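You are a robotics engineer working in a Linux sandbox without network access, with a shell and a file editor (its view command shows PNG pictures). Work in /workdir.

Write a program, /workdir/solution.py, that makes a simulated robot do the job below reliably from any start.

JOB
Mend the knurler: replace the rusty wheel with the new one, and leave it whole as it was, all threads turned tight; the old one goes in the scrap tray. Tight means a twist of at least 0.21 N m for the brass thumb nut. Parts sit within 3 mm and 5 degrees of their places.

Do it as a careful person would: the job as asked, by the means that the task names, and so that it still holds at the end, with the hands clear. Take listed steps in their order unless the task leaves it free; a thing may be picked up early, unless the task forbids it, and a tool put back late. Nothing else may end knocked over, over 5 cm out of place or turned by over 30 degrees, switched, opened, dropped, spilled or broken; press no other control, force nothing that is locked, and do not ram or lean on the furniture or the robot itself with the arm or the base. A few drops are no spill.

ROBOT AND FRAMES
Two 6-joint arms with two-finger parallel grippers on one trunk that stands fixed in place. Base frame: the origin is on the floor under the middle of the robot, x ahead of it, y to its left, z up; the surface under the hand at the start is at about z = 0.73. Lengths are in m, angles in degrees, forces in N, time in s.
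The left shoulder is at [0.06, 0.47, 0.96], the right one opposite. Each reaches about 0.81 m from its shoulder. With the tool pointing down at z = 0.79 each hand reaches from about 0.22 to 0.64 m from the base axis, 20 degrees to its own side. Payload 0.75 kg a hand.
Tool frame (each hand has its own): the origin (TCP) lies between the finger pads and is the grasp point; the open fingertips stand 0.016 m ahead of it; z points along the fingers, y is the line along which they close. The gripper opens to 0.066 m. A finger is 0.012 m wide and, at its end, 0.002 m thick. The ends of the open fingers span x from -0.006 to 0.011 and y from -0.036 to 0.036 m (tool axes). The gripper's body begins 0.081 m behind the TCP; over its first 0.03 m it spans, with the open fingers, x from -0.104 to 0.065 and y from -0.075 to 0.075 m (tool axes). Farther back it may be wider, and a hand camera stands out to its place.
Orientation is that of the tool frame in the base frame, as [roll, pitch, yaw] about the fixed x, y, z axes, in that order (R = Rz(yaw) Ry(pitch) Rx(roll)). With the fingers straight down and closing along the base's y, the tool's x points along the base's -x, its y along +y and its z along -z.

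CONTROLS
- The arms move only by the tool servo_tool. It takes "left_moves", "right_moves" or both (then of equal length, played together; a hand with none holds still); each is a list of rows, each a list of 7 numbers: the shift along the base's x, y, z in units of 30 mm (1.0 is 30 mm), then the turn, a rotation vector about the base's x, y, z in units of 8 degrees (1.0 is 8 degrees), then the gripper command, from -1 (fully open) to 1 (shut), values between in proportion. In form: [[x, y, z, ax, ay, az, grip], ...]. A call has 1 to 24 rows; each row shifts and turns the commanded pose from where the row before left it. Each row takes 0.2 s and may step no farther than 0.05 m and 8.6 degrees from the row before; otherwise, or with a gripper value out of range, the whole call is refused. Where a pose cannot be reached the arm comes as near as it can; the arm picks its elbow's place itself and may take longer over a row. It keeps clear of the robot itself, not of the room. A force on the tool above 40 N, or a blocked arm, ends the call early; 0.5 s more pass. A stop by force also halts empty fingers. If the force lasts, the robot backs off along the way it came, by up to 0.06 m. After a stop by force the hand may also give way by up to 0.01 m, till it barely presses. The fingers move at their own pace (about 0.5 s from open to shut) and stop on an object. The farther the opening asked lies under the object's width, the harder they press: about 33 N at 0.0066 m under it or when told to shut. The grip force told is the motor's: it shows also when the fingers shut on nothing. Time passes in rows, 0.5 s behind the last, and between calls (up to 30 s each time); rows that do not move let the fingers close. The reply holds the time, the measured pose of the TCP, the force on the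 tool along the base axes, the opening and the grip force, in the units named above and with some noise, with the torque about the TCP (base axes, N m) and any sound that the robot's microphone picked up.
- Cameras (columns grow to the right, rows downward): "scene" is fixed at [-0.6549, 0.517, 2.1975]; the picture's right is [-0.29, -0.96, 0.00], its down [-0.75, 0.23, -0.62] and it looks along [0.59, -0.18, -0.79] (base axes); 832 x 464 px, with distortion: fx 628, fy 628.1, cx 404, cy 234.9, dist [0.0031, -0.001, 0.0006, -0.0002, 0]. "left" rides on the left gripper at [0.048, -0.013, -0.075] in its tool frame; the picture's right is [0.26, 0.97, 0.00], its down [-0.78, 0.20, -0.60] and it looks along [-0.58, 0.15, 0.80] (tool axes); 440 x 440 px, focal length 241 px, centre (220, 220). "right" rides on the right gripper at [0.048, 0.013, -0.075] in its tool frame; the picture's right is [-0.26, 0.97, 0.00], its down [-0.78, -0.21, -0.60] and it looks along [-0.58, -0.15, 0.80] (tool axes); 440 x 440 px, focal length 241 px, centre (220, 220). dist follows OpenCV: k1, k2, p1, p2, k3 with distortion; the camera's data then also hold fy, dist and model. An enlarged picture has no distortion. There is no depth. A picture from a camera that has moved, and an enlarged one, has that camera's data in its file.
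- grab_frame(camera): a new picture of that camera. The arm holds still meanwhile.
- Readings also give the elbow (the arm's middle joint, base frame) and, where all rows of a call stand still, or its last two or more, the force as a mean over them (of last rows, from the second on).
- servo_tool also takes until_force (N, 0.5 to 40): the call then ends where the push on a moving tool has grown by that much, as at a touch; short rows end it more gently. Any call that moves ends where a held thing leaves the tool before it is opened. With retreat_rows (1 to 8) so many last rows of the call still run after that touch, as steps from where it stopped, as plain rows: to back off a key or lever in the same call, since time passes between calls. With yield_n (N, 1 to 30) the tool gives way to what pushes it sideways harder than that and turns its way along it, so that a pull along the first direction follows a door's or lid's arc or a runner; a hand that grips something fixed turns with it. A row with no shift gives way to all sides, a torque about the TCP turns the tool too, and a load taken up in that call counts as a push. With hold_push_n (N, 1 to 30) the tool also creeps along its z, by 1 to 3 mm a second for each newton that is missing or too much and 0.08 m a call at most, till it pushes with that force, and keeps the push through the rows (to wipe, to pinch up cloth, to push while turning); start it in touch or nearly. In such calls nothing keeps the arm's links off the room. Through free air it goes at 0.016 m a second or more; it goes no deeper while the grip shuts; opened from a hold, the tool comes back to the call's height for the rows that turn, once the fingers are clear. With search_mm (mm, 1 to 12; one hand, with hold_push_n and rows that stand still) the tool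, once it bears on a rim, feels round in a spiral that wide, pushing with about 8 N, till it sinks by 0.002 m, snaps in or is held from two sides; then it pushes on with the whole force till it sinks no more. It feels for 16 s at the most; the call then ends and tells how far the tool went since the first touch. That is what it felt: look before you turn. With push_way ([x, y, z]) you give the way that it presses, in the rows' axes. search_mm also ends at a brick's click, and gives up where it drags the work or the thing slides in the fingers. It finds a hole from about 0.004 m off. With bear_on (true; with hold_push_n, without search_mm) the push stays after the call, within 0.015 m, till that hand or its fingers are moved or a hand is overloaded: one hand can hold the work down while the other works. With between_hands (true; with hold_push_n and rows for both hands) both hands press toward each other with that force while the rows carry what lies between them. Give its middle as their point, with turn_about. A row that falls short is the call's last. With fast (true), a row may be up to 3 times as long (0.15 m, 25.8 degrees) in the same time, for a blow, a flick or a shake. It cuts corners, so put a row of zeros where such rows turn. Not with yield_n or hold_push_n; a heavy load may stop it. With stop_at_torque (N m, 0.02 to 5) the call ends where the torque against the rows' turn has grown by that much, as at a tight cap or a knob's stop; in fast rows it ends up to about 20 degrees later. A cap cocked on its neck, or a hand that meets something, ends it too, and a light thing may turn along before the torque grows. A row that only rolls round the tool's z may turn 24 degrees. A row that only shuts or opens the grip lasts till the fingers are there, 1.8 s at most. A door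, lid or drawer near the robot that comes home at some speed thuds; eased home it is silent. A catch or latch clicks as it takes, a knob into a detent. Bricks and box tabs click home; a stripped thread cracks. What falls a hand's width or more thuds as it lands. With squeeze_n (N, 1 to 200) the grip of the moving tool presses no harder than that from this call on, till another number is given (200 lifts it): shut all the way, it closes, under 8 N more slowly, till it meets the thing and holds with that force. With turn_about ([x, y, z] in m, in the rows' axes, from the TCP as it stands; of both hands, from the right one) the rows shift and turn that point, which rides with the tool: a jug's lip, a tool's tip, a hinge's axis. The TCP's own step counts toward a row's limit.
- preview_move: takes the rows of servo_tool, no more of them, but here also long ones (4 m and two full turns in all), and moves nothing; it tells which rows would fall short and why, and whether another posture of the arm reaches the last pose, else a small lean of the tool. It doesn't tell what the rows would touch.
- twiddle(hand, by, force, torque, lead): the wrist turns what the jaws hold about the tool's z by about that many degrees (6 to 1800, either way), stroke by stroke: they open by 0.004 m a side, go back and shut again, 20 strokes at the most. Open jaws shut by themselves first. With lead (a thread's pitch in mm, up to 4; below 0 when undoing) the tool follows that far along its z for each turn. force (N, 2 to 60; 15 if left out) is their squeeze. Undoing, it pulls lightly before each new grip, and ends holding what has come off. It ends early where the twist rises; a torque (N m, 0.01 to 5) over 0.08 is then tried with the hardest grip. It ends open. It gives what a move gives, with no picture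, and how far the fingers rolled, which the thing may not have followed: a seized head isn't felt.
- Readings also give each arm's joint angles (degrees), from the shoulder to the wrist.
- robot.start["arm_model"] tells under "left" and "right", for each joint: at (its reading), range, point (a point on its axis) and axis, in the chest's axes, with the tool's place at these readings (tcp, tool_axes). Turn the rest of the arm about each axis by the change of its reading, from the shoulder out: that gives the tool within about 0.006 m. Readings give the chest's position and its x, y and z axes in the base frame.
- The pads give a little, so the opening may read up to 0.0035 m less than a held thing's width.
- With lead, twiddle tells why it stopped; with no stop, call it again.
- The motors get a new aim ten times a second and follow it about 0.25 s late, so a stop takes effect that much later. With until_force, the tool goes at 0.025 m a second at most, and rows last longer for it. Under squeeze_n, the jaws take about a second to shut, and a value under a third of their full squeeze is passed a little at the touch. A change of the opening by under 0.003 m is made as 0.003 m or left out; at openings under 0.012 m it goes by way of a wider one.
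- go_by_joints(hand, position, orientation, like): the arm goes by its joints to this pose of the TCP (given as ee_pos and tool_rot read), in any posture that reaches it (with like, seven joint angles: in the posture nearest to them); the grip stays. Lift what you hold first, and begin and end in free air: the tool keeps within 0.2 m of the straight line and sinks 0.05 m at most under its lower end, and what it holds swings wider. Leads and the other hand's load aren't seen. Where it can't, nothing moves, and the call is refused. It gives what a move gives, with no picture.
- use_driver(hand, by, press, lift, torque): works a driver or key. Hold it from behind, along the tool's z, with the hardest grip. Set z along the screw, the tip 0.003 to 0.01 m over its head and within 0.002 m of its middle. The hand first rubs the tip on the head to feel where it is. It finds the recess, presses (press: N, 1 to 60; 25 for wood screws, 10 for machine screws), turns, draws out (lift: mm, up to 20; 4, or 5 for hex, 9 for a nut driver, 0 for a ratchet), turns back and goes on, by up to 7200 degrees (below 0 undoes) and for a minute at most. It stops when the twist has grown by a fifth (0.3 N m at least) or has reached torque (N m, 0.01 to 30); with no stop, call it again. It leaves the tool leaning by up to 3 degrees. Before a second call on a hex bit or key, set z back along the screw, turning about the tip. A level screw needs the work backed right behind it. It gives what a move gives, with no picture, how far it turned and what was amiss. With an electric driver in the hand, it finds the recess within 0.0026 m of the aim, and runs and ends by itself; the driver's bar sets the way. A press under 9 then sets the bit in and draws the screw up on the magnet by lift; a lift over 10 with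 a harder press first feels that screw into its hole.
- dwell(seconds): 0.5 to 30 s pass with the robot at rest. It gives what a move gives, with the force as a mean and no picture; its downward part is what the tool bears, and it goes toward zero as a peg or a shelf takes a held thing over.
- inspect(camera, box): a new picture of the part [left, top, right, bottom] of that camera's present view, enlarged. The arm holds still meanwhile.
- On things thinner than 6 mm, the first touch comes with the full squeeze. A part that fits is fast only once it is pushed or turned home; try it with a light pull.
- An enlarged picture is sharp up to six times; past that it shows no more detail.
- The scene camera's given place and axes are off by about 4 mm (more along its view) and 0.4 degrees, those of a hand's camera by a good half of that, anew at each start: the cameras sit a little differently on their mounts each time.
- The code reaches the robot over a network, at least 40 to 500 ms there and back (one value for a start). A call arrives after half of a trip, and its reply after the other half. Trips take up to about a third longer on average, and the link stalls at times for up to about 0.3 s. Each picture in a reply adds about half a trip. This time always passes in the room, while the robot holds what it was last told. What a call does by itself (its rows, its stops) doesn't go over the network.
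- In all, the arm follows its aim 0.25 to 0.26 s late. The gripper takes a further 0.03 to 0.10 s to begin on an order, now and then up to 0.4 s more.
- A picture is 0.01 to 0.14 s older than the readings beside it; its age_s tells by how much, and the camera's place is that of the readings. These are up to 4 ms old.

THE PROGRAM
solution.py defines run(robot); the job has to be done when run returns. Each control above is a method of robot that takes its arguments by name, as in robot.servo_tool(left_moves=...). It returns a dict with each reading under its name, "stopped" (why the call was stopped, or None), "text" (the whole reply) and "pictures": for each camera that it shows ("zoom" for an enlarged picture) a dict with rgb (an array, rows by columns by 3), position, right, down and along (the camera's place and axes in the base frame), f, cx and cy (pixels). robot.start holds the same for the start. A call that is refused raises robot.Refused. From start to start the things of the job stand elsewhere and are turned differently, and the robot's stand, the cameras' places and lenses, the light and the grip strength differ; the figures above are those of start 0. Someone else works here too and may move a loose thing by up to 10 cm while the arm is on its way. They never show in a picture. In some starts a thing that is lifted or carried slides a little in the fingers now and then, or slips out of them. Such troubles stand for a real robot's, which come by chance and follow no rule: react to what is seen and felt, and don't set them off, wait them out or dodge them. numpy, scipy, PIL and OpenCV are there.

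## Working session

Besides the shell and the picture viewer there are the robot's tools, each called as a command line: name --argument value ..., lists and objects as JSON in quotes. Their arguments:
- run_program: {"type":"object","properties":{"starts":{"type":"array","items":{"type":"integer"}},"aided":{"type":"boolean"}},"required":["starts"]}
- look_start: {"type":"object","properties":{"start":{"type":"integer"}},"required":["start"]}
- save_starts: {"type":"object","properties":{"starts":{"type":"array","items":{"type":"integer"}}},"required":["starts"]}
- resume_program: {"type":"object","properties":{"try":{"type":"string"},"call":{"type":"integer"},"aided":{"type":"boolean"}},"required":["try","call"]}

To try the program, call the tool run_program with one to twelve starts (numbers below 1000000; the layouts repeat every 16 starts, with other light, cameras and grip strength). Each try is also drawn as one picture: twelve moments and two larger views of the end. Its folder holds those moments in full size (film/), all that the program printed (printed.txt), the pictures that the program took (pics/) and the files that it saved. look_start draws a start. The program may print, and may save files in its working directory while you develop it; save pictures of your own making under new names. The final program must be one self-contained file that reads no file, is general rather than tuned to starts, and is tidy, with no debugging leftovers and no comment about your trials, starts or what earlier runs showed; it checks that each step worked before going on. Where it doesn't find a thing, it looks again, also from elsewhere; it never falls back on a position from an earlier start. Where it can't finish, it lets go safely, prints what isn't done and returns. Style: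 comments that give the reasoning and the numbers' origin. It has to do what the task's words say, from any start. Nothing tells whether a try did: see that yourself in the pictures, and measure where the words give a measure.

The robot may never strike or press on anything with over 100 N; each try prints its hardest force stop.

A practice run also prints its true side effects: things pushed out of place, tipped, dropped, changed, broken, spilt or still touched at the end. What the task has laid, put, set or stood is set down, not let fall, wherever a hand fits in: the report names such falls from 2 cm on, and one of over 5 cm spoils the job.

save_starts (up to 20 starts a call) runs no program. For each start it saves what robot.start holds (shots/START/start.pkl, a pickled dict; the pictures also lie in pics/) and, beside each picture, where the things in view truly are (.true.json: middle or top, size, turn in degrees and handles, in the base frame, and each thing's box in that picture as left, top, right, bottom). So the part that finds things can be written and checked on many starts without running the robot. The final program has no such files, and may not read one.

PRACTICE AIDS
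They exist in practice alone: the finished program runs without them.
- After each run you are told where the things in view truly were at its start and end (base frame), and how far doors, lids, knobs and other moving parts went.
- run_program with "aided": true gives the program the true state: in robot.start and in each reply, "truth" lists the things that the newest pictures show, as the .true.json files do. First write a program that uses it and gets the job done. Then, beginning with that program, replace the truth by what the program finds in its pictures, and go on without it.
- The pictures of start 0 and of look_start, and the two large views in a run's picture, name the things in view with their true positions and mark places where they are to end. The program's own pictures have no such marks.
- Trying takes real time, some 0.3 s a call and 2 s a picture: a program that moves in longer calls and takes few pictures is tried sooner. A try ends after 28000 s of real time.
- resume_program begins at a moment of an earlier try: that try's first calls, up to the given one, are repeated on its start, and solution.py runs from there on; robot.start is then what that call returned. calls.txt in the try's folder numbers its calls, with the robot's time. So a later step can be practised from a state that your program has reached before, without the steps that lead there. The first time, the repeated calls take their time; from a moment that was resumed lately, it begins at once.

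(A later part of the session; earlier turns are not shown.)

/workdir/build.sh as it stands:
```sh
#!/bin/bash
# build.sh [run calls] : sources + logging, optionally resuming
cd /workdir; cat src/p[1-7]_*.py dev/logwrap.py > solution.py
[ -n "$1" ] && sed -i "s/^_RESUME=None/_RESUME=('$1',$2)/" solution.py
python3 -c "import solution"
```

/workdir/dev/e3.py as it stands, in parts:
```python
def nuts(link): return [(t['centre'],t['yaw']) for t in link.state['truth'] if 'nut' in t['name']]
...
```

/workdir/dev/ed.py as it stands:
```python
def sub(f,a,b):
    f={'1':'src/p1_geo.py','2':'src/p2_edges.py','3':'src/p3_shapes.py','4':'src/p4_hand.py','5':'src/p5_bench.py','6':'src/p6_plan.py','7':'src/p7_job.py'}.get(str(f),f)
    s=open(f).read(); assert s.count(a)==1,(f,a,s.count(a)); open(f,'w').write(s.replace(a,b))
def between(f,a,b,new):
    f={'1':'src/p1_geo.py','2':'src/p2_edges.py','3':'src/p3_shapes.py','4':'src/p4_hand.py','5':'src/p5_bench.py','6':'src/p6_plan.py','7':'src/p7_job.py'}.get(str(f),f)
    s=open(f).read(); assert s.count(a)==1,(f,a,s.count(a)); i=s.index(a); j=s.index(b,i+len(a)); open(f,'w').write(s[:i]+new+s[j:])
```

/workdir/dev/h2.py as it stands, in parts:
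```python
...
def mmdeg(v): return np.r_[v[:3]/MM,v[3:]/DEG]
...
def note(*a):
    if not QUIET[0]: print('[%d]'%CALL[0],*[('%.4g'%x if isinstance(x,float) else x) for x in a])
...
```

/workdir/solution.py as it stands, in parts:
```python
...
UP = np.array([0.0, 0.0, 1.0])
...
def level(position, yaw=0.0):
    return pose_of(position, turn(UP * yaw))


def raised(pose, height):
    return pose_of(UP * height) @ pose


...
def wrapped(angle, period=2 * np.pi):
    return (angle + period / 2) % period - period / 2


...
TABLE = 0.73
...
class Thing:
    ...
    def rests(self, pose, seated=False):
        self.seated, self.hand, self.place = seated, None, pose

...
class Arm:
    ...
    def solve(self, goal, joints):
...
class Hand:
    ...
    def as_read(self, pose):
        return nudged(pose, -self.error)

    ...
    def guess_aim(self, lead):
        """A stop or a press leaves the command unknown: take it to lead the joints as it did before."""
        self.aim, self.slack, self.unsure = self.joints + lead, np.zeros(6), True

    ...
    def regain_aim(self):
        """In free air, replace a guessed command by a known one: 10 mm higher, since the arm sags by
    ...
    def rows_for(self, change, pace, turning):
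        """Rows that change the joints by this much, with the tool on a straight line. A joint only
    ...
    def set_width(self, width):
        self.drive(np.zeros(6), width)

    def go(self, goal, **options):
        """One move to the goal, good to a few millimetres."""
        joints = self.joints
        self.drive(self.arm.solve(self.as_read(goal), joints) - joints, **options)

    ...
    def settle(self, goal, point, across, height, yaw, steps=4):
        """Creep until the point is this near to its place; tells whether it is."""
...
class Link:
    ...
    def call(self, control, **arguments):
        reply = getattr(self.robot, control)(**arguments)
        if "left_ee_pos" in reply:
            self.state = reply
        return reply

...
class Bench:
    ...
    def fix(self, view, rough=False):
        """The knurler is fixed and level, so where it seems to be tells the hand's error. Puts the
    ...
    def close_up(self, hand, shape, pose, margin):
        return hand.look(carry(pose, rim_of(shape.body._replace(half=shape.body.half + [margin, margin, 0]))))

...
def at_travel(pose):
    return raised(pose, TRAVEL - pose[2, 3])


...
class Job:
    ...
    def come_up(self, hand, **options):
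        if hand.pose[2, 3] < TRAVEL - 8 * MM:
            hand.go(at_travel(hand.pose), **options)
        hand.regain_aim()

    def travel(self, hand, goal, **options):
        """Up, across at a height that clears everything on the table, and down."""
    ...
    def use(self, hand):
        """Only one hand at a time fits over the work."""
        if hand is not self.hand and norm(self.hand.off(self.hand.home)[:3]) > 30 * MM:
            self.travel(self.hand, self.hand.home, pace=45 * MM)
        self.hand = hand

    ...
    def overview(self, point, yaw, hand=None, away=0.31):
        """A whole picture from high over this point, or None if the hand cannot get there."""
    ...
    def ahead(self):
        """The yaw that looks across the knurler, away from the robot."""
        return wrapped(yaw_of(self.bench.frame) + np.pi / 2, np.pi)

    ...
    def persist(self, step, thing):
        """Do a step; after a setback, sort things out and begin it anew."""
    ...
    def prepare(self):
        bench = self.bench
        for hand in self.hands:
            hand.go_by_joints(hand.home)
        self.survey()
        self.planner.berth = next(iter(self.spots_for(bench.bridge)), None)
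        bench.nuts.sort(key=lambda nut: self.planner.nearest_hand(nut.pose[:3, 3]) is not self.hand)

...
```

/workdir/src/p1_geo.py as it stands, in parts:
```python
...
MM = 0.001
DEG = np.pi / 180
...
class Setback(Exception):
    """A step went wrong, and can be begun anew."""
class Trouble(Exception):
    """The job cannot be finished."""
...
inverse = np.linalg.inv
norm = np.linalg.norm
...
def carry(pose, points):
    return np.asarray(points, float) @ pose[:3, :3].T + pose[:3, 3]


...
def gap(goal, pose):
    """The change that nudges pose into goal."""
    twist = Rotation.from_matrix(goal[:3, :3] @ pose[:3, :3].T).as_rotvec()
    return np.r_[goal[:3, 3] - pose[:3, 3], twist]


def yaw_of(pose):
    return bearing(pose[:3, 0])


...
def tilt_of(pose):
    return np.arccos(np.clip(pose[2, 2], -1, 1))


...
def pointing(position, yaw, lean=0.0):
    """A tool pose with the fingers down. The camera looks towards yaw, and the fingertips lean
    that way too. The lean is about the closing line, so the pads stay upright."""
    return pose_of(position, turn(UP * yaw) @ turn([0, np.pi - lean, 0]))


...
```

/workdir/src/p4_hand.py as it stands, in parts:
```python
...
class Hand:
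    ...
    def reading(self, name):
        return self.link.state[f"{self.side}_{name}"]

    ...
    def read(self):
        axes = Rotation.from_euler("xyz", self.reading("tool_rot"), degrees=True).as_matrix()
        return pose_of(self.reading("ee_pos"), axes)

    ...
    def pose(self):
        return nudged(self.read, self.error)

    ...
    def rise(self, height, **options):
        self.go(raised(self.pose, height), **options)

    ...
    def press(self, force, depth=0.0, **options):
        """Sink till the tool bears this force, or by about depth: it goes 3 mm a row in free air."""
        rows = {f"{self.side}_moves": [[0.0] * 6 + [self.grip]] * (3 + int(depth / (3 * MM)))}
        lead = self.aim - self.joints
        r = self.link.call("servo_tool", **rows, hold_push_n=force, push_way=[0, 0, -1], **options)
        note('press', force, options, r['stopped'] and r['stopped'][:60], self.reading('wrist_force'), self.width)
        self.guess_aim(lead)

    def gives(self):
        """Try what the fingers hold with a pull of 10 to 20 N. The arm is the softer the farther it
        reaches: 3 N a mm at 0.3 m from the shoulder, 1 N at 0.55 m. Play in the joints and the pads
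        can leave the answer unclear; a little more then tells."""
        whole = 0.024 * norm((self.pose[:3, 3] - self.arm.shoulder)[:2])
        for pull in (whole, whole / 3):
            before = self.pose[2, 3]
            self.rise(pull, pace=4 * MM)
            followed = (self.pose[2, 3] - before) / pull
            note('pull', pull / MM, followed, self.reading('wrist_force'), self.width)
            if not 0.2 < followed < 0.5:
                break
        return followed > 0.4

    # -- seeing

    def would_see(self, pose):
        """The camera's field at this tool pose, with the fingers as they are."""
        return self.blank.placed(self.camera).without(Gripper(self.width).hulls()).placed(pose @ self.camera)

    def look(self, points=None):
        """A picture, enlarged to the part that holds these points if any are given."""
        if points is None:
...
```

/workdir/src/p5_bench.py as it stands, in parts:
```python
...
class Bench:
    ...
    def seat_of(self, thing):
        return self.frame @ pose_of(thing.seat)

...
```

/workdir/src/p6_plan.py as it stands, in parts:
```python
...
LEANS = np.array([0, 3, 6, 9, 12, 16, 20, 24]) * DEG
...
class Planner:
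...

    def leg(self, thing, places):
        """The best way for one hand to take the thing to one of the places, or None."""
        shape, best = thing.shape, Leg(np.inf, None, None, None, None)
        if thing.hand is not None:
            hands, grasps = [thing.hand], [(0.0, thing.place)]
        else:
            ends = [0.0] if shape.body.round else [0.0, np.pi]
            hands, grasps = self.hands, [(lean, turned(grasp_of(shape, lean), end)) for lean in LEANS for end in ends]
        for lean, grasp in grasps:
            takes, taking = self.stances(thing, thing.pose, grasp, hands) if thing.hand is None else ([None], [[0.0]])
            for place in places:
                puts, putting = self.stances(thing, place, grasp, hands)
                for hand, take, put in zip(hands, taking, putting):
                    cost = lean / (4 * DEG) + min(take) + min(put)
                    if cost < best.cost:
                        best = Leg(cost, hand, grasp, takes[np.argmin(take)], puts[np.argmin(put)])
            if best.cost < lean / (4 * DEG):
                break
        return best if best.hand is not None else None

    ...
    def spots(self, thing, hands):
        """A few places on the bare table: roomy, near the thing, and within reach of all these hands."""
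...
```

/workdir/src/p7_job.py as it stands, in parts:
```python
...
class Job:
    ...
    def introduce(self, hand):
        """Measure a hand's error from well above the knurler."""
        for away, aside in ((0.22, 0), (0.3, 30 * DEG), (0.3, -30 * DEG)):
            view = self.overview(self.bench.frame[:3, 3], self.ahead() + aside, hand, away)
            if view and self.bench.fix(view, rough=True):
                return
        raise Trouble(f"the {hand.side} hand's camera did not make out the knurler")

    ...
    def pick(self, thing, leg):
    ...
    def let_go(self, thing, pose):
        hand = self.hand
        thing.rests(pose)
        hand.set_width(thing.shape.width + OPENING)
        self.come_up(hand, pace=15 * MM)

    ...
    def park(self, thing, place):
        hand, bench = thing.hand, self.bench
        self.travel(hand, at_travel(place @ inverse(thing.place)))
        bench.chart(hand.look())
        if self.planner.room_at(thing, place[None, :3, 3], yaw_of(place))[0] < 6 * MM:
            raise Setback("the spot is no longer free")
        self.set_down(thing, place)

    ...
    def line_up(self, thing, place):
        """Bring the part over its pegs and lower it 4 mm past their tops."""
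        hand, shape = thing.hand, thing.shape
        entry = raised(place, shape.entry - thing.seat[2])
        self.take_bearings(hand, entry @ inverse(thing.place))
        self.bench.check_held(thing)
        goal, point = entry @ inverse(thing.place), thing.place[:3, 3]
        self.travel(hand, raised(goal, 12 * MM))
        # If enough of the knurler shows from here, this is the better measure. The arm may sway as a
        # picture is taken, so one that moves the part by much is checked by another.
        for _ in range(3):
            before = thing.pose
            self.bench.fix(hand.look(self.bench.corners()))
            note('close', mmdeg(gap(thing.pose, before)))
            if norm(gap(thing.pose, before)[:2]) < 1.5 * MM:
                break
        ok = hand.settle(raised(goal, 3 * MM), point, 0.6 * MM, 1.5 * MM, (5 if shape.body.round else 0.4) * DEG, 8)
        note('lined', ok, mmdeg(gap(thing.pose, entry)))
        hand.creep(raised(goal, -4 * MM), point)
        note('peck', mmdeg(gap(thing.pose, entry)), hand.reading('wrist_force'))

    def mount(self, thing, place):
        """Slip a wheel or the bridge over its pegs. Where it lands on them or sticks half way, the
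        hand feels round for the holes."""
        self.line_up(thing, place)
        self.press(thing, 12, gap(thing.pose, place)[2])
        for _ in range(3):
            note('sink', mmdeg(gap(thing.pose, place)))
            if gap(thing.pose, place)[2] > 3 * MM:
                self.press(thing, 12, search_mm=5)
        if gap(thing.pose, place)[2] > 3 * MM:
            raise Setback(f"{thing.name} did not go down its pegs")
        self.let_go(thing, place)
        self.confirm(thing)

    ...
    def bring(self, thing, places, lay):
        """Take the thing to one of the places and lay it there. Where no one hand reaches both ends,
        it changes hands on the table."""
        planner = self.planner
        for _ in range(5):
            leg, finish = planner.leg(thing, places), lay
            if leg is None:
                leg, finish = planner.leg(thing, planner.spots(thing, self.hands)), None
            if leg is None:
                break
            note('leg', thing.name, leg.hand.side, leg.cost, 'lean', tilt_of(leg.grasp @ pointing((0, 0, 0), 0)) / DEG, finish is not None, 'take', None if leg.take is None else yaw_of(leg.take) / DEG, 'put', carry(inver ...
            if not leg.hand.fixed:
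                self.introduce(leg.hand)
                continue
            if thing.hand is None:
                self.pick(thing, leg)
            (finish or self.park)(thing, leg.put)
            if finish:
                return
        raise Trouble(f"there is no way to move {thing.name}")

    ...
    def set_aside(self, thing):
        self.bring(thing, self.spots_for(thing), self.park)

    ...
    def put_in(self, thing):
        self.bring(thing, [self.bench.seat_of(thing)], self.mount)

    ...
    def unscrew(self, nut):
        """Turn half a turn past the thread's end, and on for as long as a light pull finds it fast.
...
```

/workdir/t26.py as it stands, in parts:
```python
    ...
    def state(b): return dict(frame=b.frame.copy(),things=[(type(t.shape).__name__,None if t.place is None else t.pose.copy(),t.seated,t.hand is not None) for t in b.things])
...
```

```bash
cd /workdir && grep -h "lined" runs/02[45]*/notes.txt | awk '{print $3}' | sort | uniq -c; grep -A3 "lined False" runs/02[45]*/notes.txt | cut -c1-130; grep -h " held " runs/02[45]*/notes.txt | sed 's/\] held/]/' | awk '{n=($2=="a")?"nut":($3=="bridge"?"bridge":$3); s=($3=="bridge")?$4:$5; printf "%s %.1f\n",n,s}' | sort | uniq -c | awk '{printf "%s:%s=%s ",$2,$3,$1}'; echo; grep -h "search_mm" runs/02[45]*/notes.txt | wc -l;  grep -A1 -B2 "search_mm" runs/025*/notes.txt | grep -v start45 | cut -c1-130
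```

```text
     18 False
     74 True
runs/024_start17/notes.txt:[180] lined False [ 1.36 -0.75  4.97 -0.26 -1.02 -0.22]
runs/024_start17/notes.txt-[181] peck [-0.7   0.95 -5.21  0.03 -0.81 -0.34] [-0.1, 0.9, 0.8]
runs/024_start17/notes.txt-[182] press 12 {} None [-0.1, 0.8, 13.7] 0.0317
runs/024_start17/notes.txt-[182] sink [ 0.26 -0.75 -0.23 -0.26 -1.02 -0.32]
--
runs/024_start18/notes.txt:[146] lined False [-1.31  1.3   0.39  0.53  1.04 -0.03]
runs/024_start18/notes.txt-[147] peck [ 0.42 -0.14 -1.04  0.12  0.63  0.22] [0.9, -2.0, -0.2]
runs/024_start18/notes.txt-[148] press 12 {} None [-2.4, 1.7, 12.4] 0.0461
runs/024_start18/notes.txt-[148] sink [-0.02 -0.84  0.15  0.11  0.47  0.03]
--
runs/024_start18/notes.txt:[304] lined False [ 0.93  0.8   2.73 -0.14 -0.51 -0.18]
runs/024_start18/notes.txt-[305] peck [-0.35 -0.34 -6.27 -0.26 -0.33  0.21] [-0.5, -1.4, 0.8]
runs/024_start18/notes.txt-[306] press 8 {'search_mm': 5} stopped in row 3 (right hand): it sank and bears again, or i [5.3, 5.4, 
runs/024_start18/notes.txt-[307] started [  -2.74   -2.69   -4.57   -3.07   -6.6  -158.64] [-4.2, -3.9, 1.4]
--
runs/024_start23/notes.txt:[196] lined False [-0.05  0.64  2.33  0.35  0.05 -0.02]
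runs/024_start23/notes.txt-[197] peck [-0.86  0.11  0.24  0.25  0.16  0.28] [-2.8, -1.7, 5.7]
runs/024_start23/notes.txt-[198] press 12 {} None [-0.5, -0.9, 13.2] 0.0317
runs/024_start23/notes.txt-[198] sink [-0.28  0.74 16.53  0.36 -0.14  0.27]
--
runs/024_start29/notes.txt:[290] lined False [ 0.64  1.54  6.57  0.02  0.34 -0.03]
runs/024_start29/notes.txt-[291] peck [-0.7  -1.45 -6.04 -0.48  0.44 -0.01] [1.4, 0.9, 1.7]
runs/024_start29/notes.txt-[292] press 8 {'search_mm': 5} stopped in row 3 (right hand): it sank and bears again, or i [-7.2, -8.5
runs/024_start29/notes.txt-[293] started [  -0.08    0.06   -3.13   -1.26   -0.04 -159.27] [4.3, 6.0, -0.1]
--
runs/024_start31/notes.txt:[206] lined False [ 1.55 -2.04  0.94  0.09  0.2  -0.43]
runs/024_start31/notes.txt-[207] peck [ 1.98 -1.55  0.94  0.63  0.45  0.21] [4.9, 3.8, 9.1]
runs/024_start31/notes.txt-[208] started [   1.01    2.25    7.74   -1.64   -1.68 -159.02] [5.4, 3.8, 4.3]
runs/024_start31/notes.txt-[209] pull 13.85 0.6 [-6.4, -7.8, -20.8] 0.0282
--
runs/024_start46/notes.txt:[269] lined False [-0.04 -1.57  4.7  -0.2  -0.39  0.08]
runs/024_start46/notes.txt-[270] peck [-0.16  0.05 -1.5   0.11 -0.59 -0.02] [-4.1, 3.3, 6.2]
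runs/024_start46/notes.txt-[271] started [  -0.39    0.25    5.      0.76    0.24 -118.72] [-7.2, 6.2, -1.7]
runs/024_start46/notes.txt-[272] pull 12.54 1.3 [-6.1, 4.8, -19.5] 0.0283
--
runs/025_start18/notes.txt:[149] lined False [-0.43  0.89  0.83  0.05  1.05  0.07]
runs/025_start18/notes.txt-[150] peck [-0.9   0.66 -1.86 -0.02  1.26  0.07] [0.3, 0.7, 1.0]
runs/025_start18/notes.txt-[151] press 12 {} None [-2.4, 4.2, 12.1] 0.0476
runs/025_start18/notes.txt-[151] sink [-0.42  0.04  0.22 -0.38  1.04 -0.  ]
--
runs/025_start18/notes.txt:[180] lined False [-0.79  0.66  0.95  0.91 -0.25 -0.14]
runs/025_start18/notes.txt-[181] peck [-0.08 -0.28 -3.17  0.44 -0.64  0.2 ] [2.0, -2.3, 1.3]
runs/025_start18/notes.txt-[182] press 12 {} None [-1.7, 0.9, 17.4] 0.0316
runs/025_start18/notes.txt-[182] sink [-0.42 -0.94 -0.37  0.25 -0.84  0.21]
--
runs/025_start29/notes.txt:[201] lined False [-0.49 -1.4   2.9  -0.42  0.46 -0.05]
runs/025_start29/notes.txt-[202] peck [ 0.52  0.41 -0.7  -0.12  0.16 -0.06] [-1.4, -1.7, 3.4]
runs/025_start29/notes.txt-[203] started [   0.37   -0.04    5.5    -0.19   -0.2  -159.15] [-4.6, -7.0, -2.3]
runs/025_start29/notes.txt-[204] pull 14.32 0.02792 [-4.0, -6.6, -18.0] 0.0284
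--
runs/025_start33/notes.txt:[283] lined False [-1.45  1.07  2.61  0.14  0.12  0.17]
runs/025_start33/notes.txt-[284] peck [ 0.67 -0.05 -1.48 -0.46 -0.47  0.01] [-1.1, 2.9, 6.5]
runs/025_start33/notes.txt-[285] started [   0.51   -0.09    4.81    0.48   -2.26 -123.82] [-2.2, 2.0, -3.4]
runs/025_start33/notes.txt-[286] pull 11.81 0.1016 [2.3, -2.4, -20.0] 0.0283
--
runs/025_start34/notes.txt:[200] lined False [ 0.55 -1.74  3.01 -0.77  0.53 -0.28]
runs/025_start34/notes.txt-[201] peck [-0.39  0.65  0.3  -0.27  0.63 -0.25] [-7.5, -9.8, 5.9]
runs/025_start34/notes.txt-[202] started [  -0.36    1.17    6.21   -1.29    0.26 -159.11] [-3.4, -4.3, 5.0]
runs/025_start34/notes.txt-[203] pull 13.89 0 [0.7, 1.0, -12.3] 0.0282
--
runs/025_start35/notes.txt:[146] lined False [ 0.72 -0.42  1.59 -0.55  0.71  0.12]
runs/025_start35/notes.txt-[147] peck [-0.48  0.01 -0.7  -0.49  0.98  0.2 ] [-1.7, 2.1, -0.2]
runs/025_start35/notes.txt-[148] press 12 {} None [-3.6, 6.7, 13.3] 0.0476
runs/025_start35/notes.txt-[148] sink [ 0.77 -0.68  0.68 -0.96  0.58  0.27]
--
runs/025_start37/notes.txt:[201] lined False [-0.75  0.7   1.42  0.25 -0.25 -0.08]
runs/025_start37/notes.txt-[202] peck [ 2.28 -1.59 -0.19 -0.36 -1.04  0.25] [0.6, -1.3, 7.5]
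runs/025_start37/notes.txt-[203] press 12 {} None [0.2, -0.5, 13.6] 0.0315
runs/025_start37/notes.txt-[203] sink [ 2.72 -1.93 16.21 -0.5  -1.18  0.25]
--
runs/025_start37/notes.txt:[284] lined False [-0.54  0.88  3.39  0.38  0.93  0.02]
runs/025_start37/notes.txt-[285] peck [ 1.93 -1.69 -0.12 -0.4   0.15 -0.07] [1.8, -0.5, 1.9]
runs/025_start37/notes.txt-[286] started [  -1.72   -0.34    5.79    0.34   -0.1  -159.48] [-9.2, 8.7, 2.2]
runs/025_start37/notes.txt-[287] pull 13.48 0.01484 [-1.8, 1.7, -16.7] 0.0287
--
runs/025_start39/notes.txt:[225] lined False [ 0.62  0.4   1.41 -0.    0.2   0.18]
runs/025_start39/notes.txt-[226] peck [ 0.59  0.27  1.21  0.19 -0.01  0.07] [-4.1, -4.3, 3.2]
runs/025_start39/notes.txt-[227] started [   0.7    -1.98    7.21   -0.13   -0.46 -159.43] [8.8, 7.1, 3.7]
runs/025_start39/notes.txt-[228] pull 14.06 0.04268 [5.4, 2.8, -16.8] 0.0281
--
runs/025_start45/notes.txt:[151] lined False [-3.02 -2.9   3.37 -0.24  0.09 -0.36]
runs/025_start45/notes.txt-[152] peck [ 1.42 -2.09  3.17 -0.21 -0.98  0.16] [-1.7, 1.4, -1.6]
runs/025_start45/notes.txt-[153] press 12 {} None [2.7, -5.1, 7.4] 0.0463
runs/025_start45/notes.txt-[153] sink [  6.64 -10.52  29.97  -2.22  -2.5    0.19]
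--
runs/025_start63/notes.txt:[165] lined False [-0.93  1.75  3.23  0.04  0.61 -0.27]
runs/025_start63/notes.txt-[166] peck [ 0.18  0.13 -3.59 -0.47  0.27  0.33] [-6.9, 8.2, -0.9]
runs/025_start63/notes.txt-[167] press 12 {} None [-4.5, 6.0, 12.9] 0.0473
runs/025_start63/notes.txt-[167] sink [ 0.93 -0.37  0.7  -0.47  0.13  0.42]
bridge:0.6=1 bridge:0.7=2 bridge:0.8=10 bridge:0.9=26 new:0.6=2 new:0.7=4 new:0.8=9 new:0.9=5 nut:0.2=1 nut:0.3=3 nut:0.4=10 nut:0.5=15 nut:0.6=2 nut:0.7=7 nut:0.8=27 nut:0.9=30 rusty:0.4=3 rusty:0.5=13 rusty:0.6=2 rusty:0.7=4 the:0.0=11 
19
runs/025_start29/notes.txt-[174] press 12 {} None [-0.2, -1.9, 13.0] 0.0316
runs/025_start29/notes.txt-[174] sink [ 1.66  2.04 16.32  0.64 -0.13 -0.01]
runs/025_start29/notes.txt:[175] press 12 {'search_mm': 5} stopped in row 3 (right hand): it sank and bears again, or i [-1.3, -2.
runs/025_start29/notes.txt-[175] sink [-0.74  0.02 -0.01  1.23 -0.73  0.27]
--
runs/025_start35/notes.txt-[175] press 12 {} None [0.1, 0.6, 14.2] 0.0316
runs/025_start35/notes.txt-[175] sink [ 1.3   2.51 16.36  0.46 -0.28  0.  ]
runs/025_start35/notes.txt:[176] press 12 {'search_mm': 5} stopped in row 3 (right hand): it sank and bears again, or i [2.2, 4.2,
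runs/025_start35/notes.txt-[176] sink [-0.7  -0.45 -0.    2.78 -1.15  0.24]
--
runs/025_start37/notes.txt-[203] press 12 {} None [0.2, -0.5, 13.6] 0.0315
runs/025_start37/notes.txt-[203] sink [ 2.72 -1.93 16.21 -0.5  -1.18  0.25]
runs/025_start37/notes.txt:[204] press 12 {'search_mm': 5} stopped in row 3 (left hand): it sank and bears again, or is [0.3, -0.3
runs/025_start37/notes.txt-[204] sink [-0.32 -0.87 -0.1  -2.03 -2.76  0.41]
--
runs/025_start39/notes.txt-[196] press 12 {} None [-0.9, -0.4, 13.2] 0.0315
runs/025_start39/notes.txt-[196] sink [ 1.15  0.39 16.18 -0.22 -0.29 -0.06]
runs/025_start39/notes.txt:[197] press 12 {'search_mm': 5} stopped in row 3 (right hand): it sank and bears again, or i [-2.6, -3.
runs/025_start39/notes.txt-[197] sink [-0.84 -3.37  0.34  2.03 -2.02  0.34]
--
--
runs/025_start48/notes.txt-[165] press 12 {} None [-1.8, 1.2, 13.6] 0.0316
runs/025_start48/notes.txt-[165] sink [ 1.83 -1.35 15.67 -0.49 -0.3   0.04]
runs/025_start48/notes.txt:[166] press 12 {'search_mm': 5} stopped in row 3 (left hand): it sank and bears again, or is [-0.4, -0.
runs/025_start48/notes.txt-[166] sink [-3.   -0.75 -1.44 -0.84 -0.51 -0.05]
--
runs/025_start63/notes.txt-[192] press 12 {} None [0.2, -1.0, 12.7] 0.0317
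runs/025_start63/notes.txt-[192] sink [ 2.2  -2.18 16.66 -0.33 -0.27 -0.07]
runs/025_start63/notes.txt:[193] press 12 {'search_mm': 5} stopped in row 3 (left hand): it sank and bears again, or is [-3.4, 5.1
runs/025_start63/notes.txt-[193] sink [-0.07  1.65 -0.42 -2.   -1.8   0.01]
```

```bash
cd /workdir && cat > /tmp/e2.py <<'EOF'
exec(open('dev/ed.py').read())
between(4,'    def gives(self):','    # -- seeing','''    def gives(self):
        """Try what the fingers hold with a pull of about 20 N. The arm is the softer the farther it
        reaches: 4 N a mm at 0.25 m from the shoulder, 1.3 N at 0.55 m. A free thing follows by a
        third of the way or more, and friction then reads as 5 N at most."""
        before = self.pose[2, 3]
        pull = 0.024 * norm((self.pose[:3, 3] - self.arm.shoulder)[:2])
        self.rise(pull, pace=4 * MM)
        note('pull', pull / MM, (self.pose[2, 3] - before) / pull, self.reading('wrist_force'), self.width)
        return (self.pose[2, 3] - before) / pull > -self.reading("wrist_force")[2] / 22

''')
sub(7,'''        note('lined', ok, mmdeg(gap(thing.pose, entry)))
''','''        note('lined', ok, mmdeg(gap(thing.pose, entry)))
        if norm(gap(thing.pose, entry)[:2]) > 3 * MM:
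            raise Setback(f"{thing.name} could not be lined up")
''')
between(7,'''        for _ in range(3):
            note('sink\'''','''        self.let_go(thing, place)
        self.confirm''','''        for searches in range(4):
            miss = gap(thing.pose, place)
            note('sink', mmdeg(miss))
            if norm(miss[:2]) > 7 * MM or miss[2] > 3 * MM and searches == 3:
                raise Setback(f"{thing.name} did not go down its pegs")
            if miss[2] <= 3 * MM:
                break
            self.press(thing, 12, search_mm=5)
''')
between(7,'    def bring(self, thing, places, lay):','    def spots_for','''    def bring(self, thing, places, lay, leans=LEANS):
        """Take the thing to one of the places and lay it there. Where no one hand reaches both ends
        at one of these leans, it is first put where both hands reach."""
        planner = self.planner
        for _ in range(5):
            leg = planner.leg(thing, places, leans)
            halfway = None if leg else planner.leg(thing, planner.spots(thing, self.hands))
            leg = halfway or leg or planner.leg(thing, places)
            if leg is None:
                break
            note('leg', thing.name, leg.hand.side, leg.cost, 'lean', tilt_of(leg.grasp @ pointing((0, 0, 0), 0)) / DEG, not halfway, 'take', None if leg.take is None else yaw_of(leg.take) / DEG, 'put', carry(inverse(self.bench.frame), leg.put[:3, 3]) / MM, yaw_of(leg.put) / DEG)
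            if not leg.hand.fixed:
                self.introduce(leg.hand)
                continue
            if thing.hand is None:
                self.pick(thing, leg)
            if not halfway:
                return lay(thing, leg.put)
            self.park(thing, leg.put)
            leans = LEANS
        raise Trouble(f"there is no way to move {thing.name}")

''')
sub(7,'''    def put_in(self, thing):
        self.bring(thing, [self.bench.seat_of(thing)], self.mount)
''','''    def put_in(self, thing):
        """A thing that is still held from a failed attempt may have shifted, so it is taken afresh. At
        a lean of over 9 degrees it would hide most of the knurler from the camera."""
        if thing.hand:
            self.set_aside(thing)
        self.bring(thing, [self.bench.seat_of(thing)], self.mount, LEANS[LEANS < 10 * DEG])
''')
sub(7,'''            self.unscrew(nut)
        self.bring(nut, [self.bench.seat_of(nut)], self.start_nut)''','''            self.unscrew(nut)
        if nut.hand:
            self.set_aside(nut)
        self.bring(nut, [self.bench.seat_of(nut)], self.start_nut)''')
sub(6,'def leg(self, thing, places):','def leg(self, thing, places, leans=LEANS):')
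sub(6,'for lean in LEANS for end in ends]','for lean in leans for end in ends]')
EOF
python3 /tmp/e2.py && ./build.sh && echo ok; cat dev/h2.py | head -60; cat pk.py
```

```text
ok
import pickle,sys,json,glob,re,time,numpy as np,cv2
from PIL import Image
exec(''.join(open(f).read() for f in sorted(glob.glob('/workdir/src/p*.py'))))
np.set_printoptions(precision=2,suppress=True,linewidth=220)
def mmdeg(v): return np.r_[v[:3]/MM,v[3:]/DEG]
QUIET=[False]; CALL=[0]
def note(*a):
    if not QUIET[0]: print('[%d]'%CALL[0],*[('%.4g'%x if isinstance(x,float) else x) for x in a])
class End(Exception): pass
def load(run): return pickle.load(open(glob.glob(f'/workdir/runs/{run}*/log.pkl')[0],'rb'))
def rgb_of(p): return cv2.imdecode(p['png'],1)
class Replay:
    replay=True
    class Refused(Exception): pass
    def __init__(s,run,upto=None):
        s.start,s.log=load(run); s.i=0; s.upto=upto or len(s.log)
    def __getattr__(s,n):
        def f(**k):
            if s.i>=s.upto: raise End('end')
            m,kk,r=s.log[s.i]; s.i+=1; CALL[0]=s.i
            if m!=n: raise End(f'call {s.i}: asked {n}, logged {m}')
            if 'refused' in r: raise s.Refused(r['refused'])
            return {**r,'pictures':{a:{**p,'rgb':rgb_of(p)} for a,p in r.get('pictures',{}).items()}}
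        return f
def replay(run,upto=None,quiet=True):
    """returns job, {call: view}; each view has .items (shapes with poses) as known right after it was taken"""
    V={}; old=Hand.look; job=Job(Replay(run,upto)); QUIET[0]=quiet
    def look(self,*a,**k):
        v=old(self,*a,**k); v.tool=self.pose; v.bench=copy.copy(job.bench); v.things=[(t.name,t.shape,t.pose,t.seated,t.hand is not None) for t in job.bench.things if t.place is not None]; v.camera=self.camera; V[CALL[0]]=v; return v
    Hand.look=look
    try: job.mend()
    except (End,Trouble,Setback) as e: print('replay ended:',repr(e),CALL[0])
    finally: Hand.look=old; QUIET[0]=False
    return job,V
def overlay(view,items,sc=2,blockers=()):
    im=cv2.resize(view.rgb.clip(0,255).astype(np.uint8),None,fx=sc,fy=sc,interpolation=cv2.INTER_CUBIC)
    for shape,pose in items:
        for e,p,px,n in visible_edges(view,shape,pose,blockers):
            for q in px: cv2.circle(im,tuple(int(v) for v in q*sc),1,(255,0,255),-1)
    return im
def save(ims,cols,path='/workdir/pics/m.png'):
    h=max(i.shape[0] for i in ims); w=max(i.shape[1] for i in ims); M=np.zeros((h*((len(ims)+cols-1)//cols),w*cols,3),np.uint8)
    for k,i in enumerate(ims): M[k//cols*h:k//cols*h+i.shape[0],k%cols*w:k%cols*w+i.shape[1]]=i
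    Image.fromarray(M).save(path)
def flat(view,pose,r,n=500):
    a=np.linspace(-r,r,n); X,Y=np.meshgrid(a,-a); return view.colours(view.pixels(carry(pose,np.stack([X,Y,0*X],-1)))).clip(0,255).astype(np.uint8)
def radial(view,pose,rs,a0=0,a1=360):
    A,Rr=np.meshgrid(np.radians(np.linspace(a0,a1,180)),rs); return tone(view.colours(view.pixels(carry(pose,np.stack([Rr*np.cos(A),Rr*np.sin(A),0*A],-1)))))
def load_views(f):
    out={}
    for k,d in pickle.load(open(f,'rb')).items():
        w=View.__new__(View); w.__dict__.update(d); out[k]=w
    return out
def ground(bench):
    im=np.zeros((*bench.ground.shape,3),np.uint8); im[bench.ground==1]=(150,110,70); im[bench.ground==-1]=(200,200,255)
    for shape,pose in bench.all_but():
        for so in shape.solids:
            i,j=cells_of(carry(pose,rim_of(so))); cv2.polylines(im,[cv2.convexHull(np.column_stack([j,i]).astype(np.int32))],True,(0,255,0))
    return im[::-1,::-1].copy()
def scatter(panels,cols=3,W=480,H=360):
import sys; exec(open('/workdir/dev/h2.py').read())
# pk.py run cols scale call...
log=load(sys.argv[1])[1]; ims=[]
for c in sys.argv[4:]:
    im=rgb_of(list(log[int(c)-1][2]['pictures'].values())[0]); im=cv2.resize(im,None,fx=float(sys.argv[3]),fy=float(sys.argv[3]),interpolation=cv2.INTER_AREA if float(sys.argv[3])<1 else cv2.INTER_CUBIC)
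    cv2.putText(im,c,(3,14),0,.5,(255,255,0),1); ims.append(im)
save(ims,int(sys.argv[2]))
```

```bash
cd /workdir && cat > dev/drop.py <<'EOF'

# ---- experiment: how do dropped parts come to rest?
def run(robot):
    job=Job(robot); b=job.bench; link=job.hand.link; rng=np.random.default_rng(int(abs(robot.start['left_ee_pos'][0])*1e4))
    job.prepare()
    T=[t for t in link.call('grab_frame',camera='scene')['truth']+robot.start['truth'] if t['name']=='yellow bridge'][0]
    KT=level([*T['centre'][:2],TABLE],yaw_of(b.frame)+wrapped(T['yaw']*DEG-yaw_of(b.frame),np.pi)); M=b.frame@inverse(KT)
    for n in b.nuts: job.persist(job.take_off,n)
    job.persist(job.set_aside,b.bridge)
    def truth(thing,cam=None):
        key={'the bridge':'yellow bridge','the new wheel':'new wheel'}.get(thing.name,'brass thumb nut')
        L=[t for t in (link.state.get('truth') or []) if t['name']==key and 'centre' in t]
        if key[0]=='b':
            other=[n for n in b.nuts if n is not thing][0]
            L=[t for t in L if norm(carry(M,t['centre'])[:2]-other.pose[:2,3])>0.012]
        return L[0] if L else None
    dead=set(); odd={}
    for k in range(30):
        thing=[b.nuts[0],b.new,b.nuts[1],b.bridge,b.nuts[0],b.nuts[1]][k%6]
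        if id(thing) in dead: continue
        try:
            seat=b.seat_of(thing)
            leg=job.planner.leg(thing,[seat]) or job.planner.leg(thing,job.planner.spots(thing,job.hands))
            if leg is None: note('DEAD noleg',thing.name); dead.add(id(thing)); continue
            h=leg.hand
            if not h.fixed: job.introduce(h)
            job.use(h); goal=leg.take@inverse(leg.grasp)
            job.travel(h,raised(goal,40*MM),width=64*MM); job.travel(h,raised(goal,8*MM)); h.settle(raised(goal,2*MM),leg.grasp[:3,3],1.5*MM,2*MM,3*DEG)
            h.set_width(0); w=h.width
            if w<5*MM: note('DEAD missed',thing.name); dead.add(id(thing)); h.set_width(50*MM); job.come_up(h); continue
            h.go(at_travel(h.pose),pace=10*MM)
            end=at_travel(leg.put@inverse(leg.grasp)); j=h.joints
            rows=h.rows_for(h.arm.solve(h.as_read(end),j)-j,30*MM,8*DEG)[:24]
            at=int(rng.integers(0,max(1,len(rows)-(2 if rng.random()<.7 else 0))))
            for r in rows[at:]: r[6]=float(np.clip(1-2*(w+6*MM)/h.OPEN,-1,1))
            h.grip=rows[-1][6]
            link.call('servo_tool',**{h.side+'_moves':rows}); h.guess_aim(0.0); h.regain_aim(); link.call('dwell',seconds=1.5)
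            t=truth(thing)
            if t is None:
                for cam in ('scene',h.side):
                    link.call('grab_frame',camera=cam); t=t or truth(thing)
            if t is None: note('DEAD unseen',thing.name); dead.add(id(thing)); continue
            c=carry(M,t['centre']); rel=carry(inverse(b.frame),c)/MM
            note('DROP',thing.name.split()[-1],'was',odd.get(id(thing),0),'w %.0f'%(w/MM),'tilt',t['tilt'],'foot %.0f'%((t['foot_top_z'][0]-TABLE)/MM),'at',np.round(rel),'yaw',t['yaw'])
            odd[id(thing)]=t['tilt']
            thing.rests(level(c-UP*thing.shape.height/2,t['yaw']*DEG+yaw_of(M)))
            if c[2]<0.7: dead.add(id(thing)); continue
            if t['tilt']>4 or t['foot_top_z'][0]>TABLE+.002:
                for away in (.2,.09):
                    v=job.overview(np.r_[c[:2],TABLE],job.ahead(),None,away)
                    if v and away>.1: b.fix(v,rough=True)
                if v: b.close_up(v.hand,thing.shape,thing.pose,15*MM); note('PIC',thing.name,t['tilt'],carry(M,t['centre'])/MM)
        except (Setback,Trouble) as e:
            note('SETBACK',e); dead.add(id(thing)); job.hand.set_width(60*MM); job.come_up(job.hand)
EOF
cat src/p[1-7]_*.py dev/drop.py dev/logwrap.py > solution.py && python3 -c "import solution" && rm -rf old/src_026 && cp -r src old/src_026
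```

```text
(no output)
```

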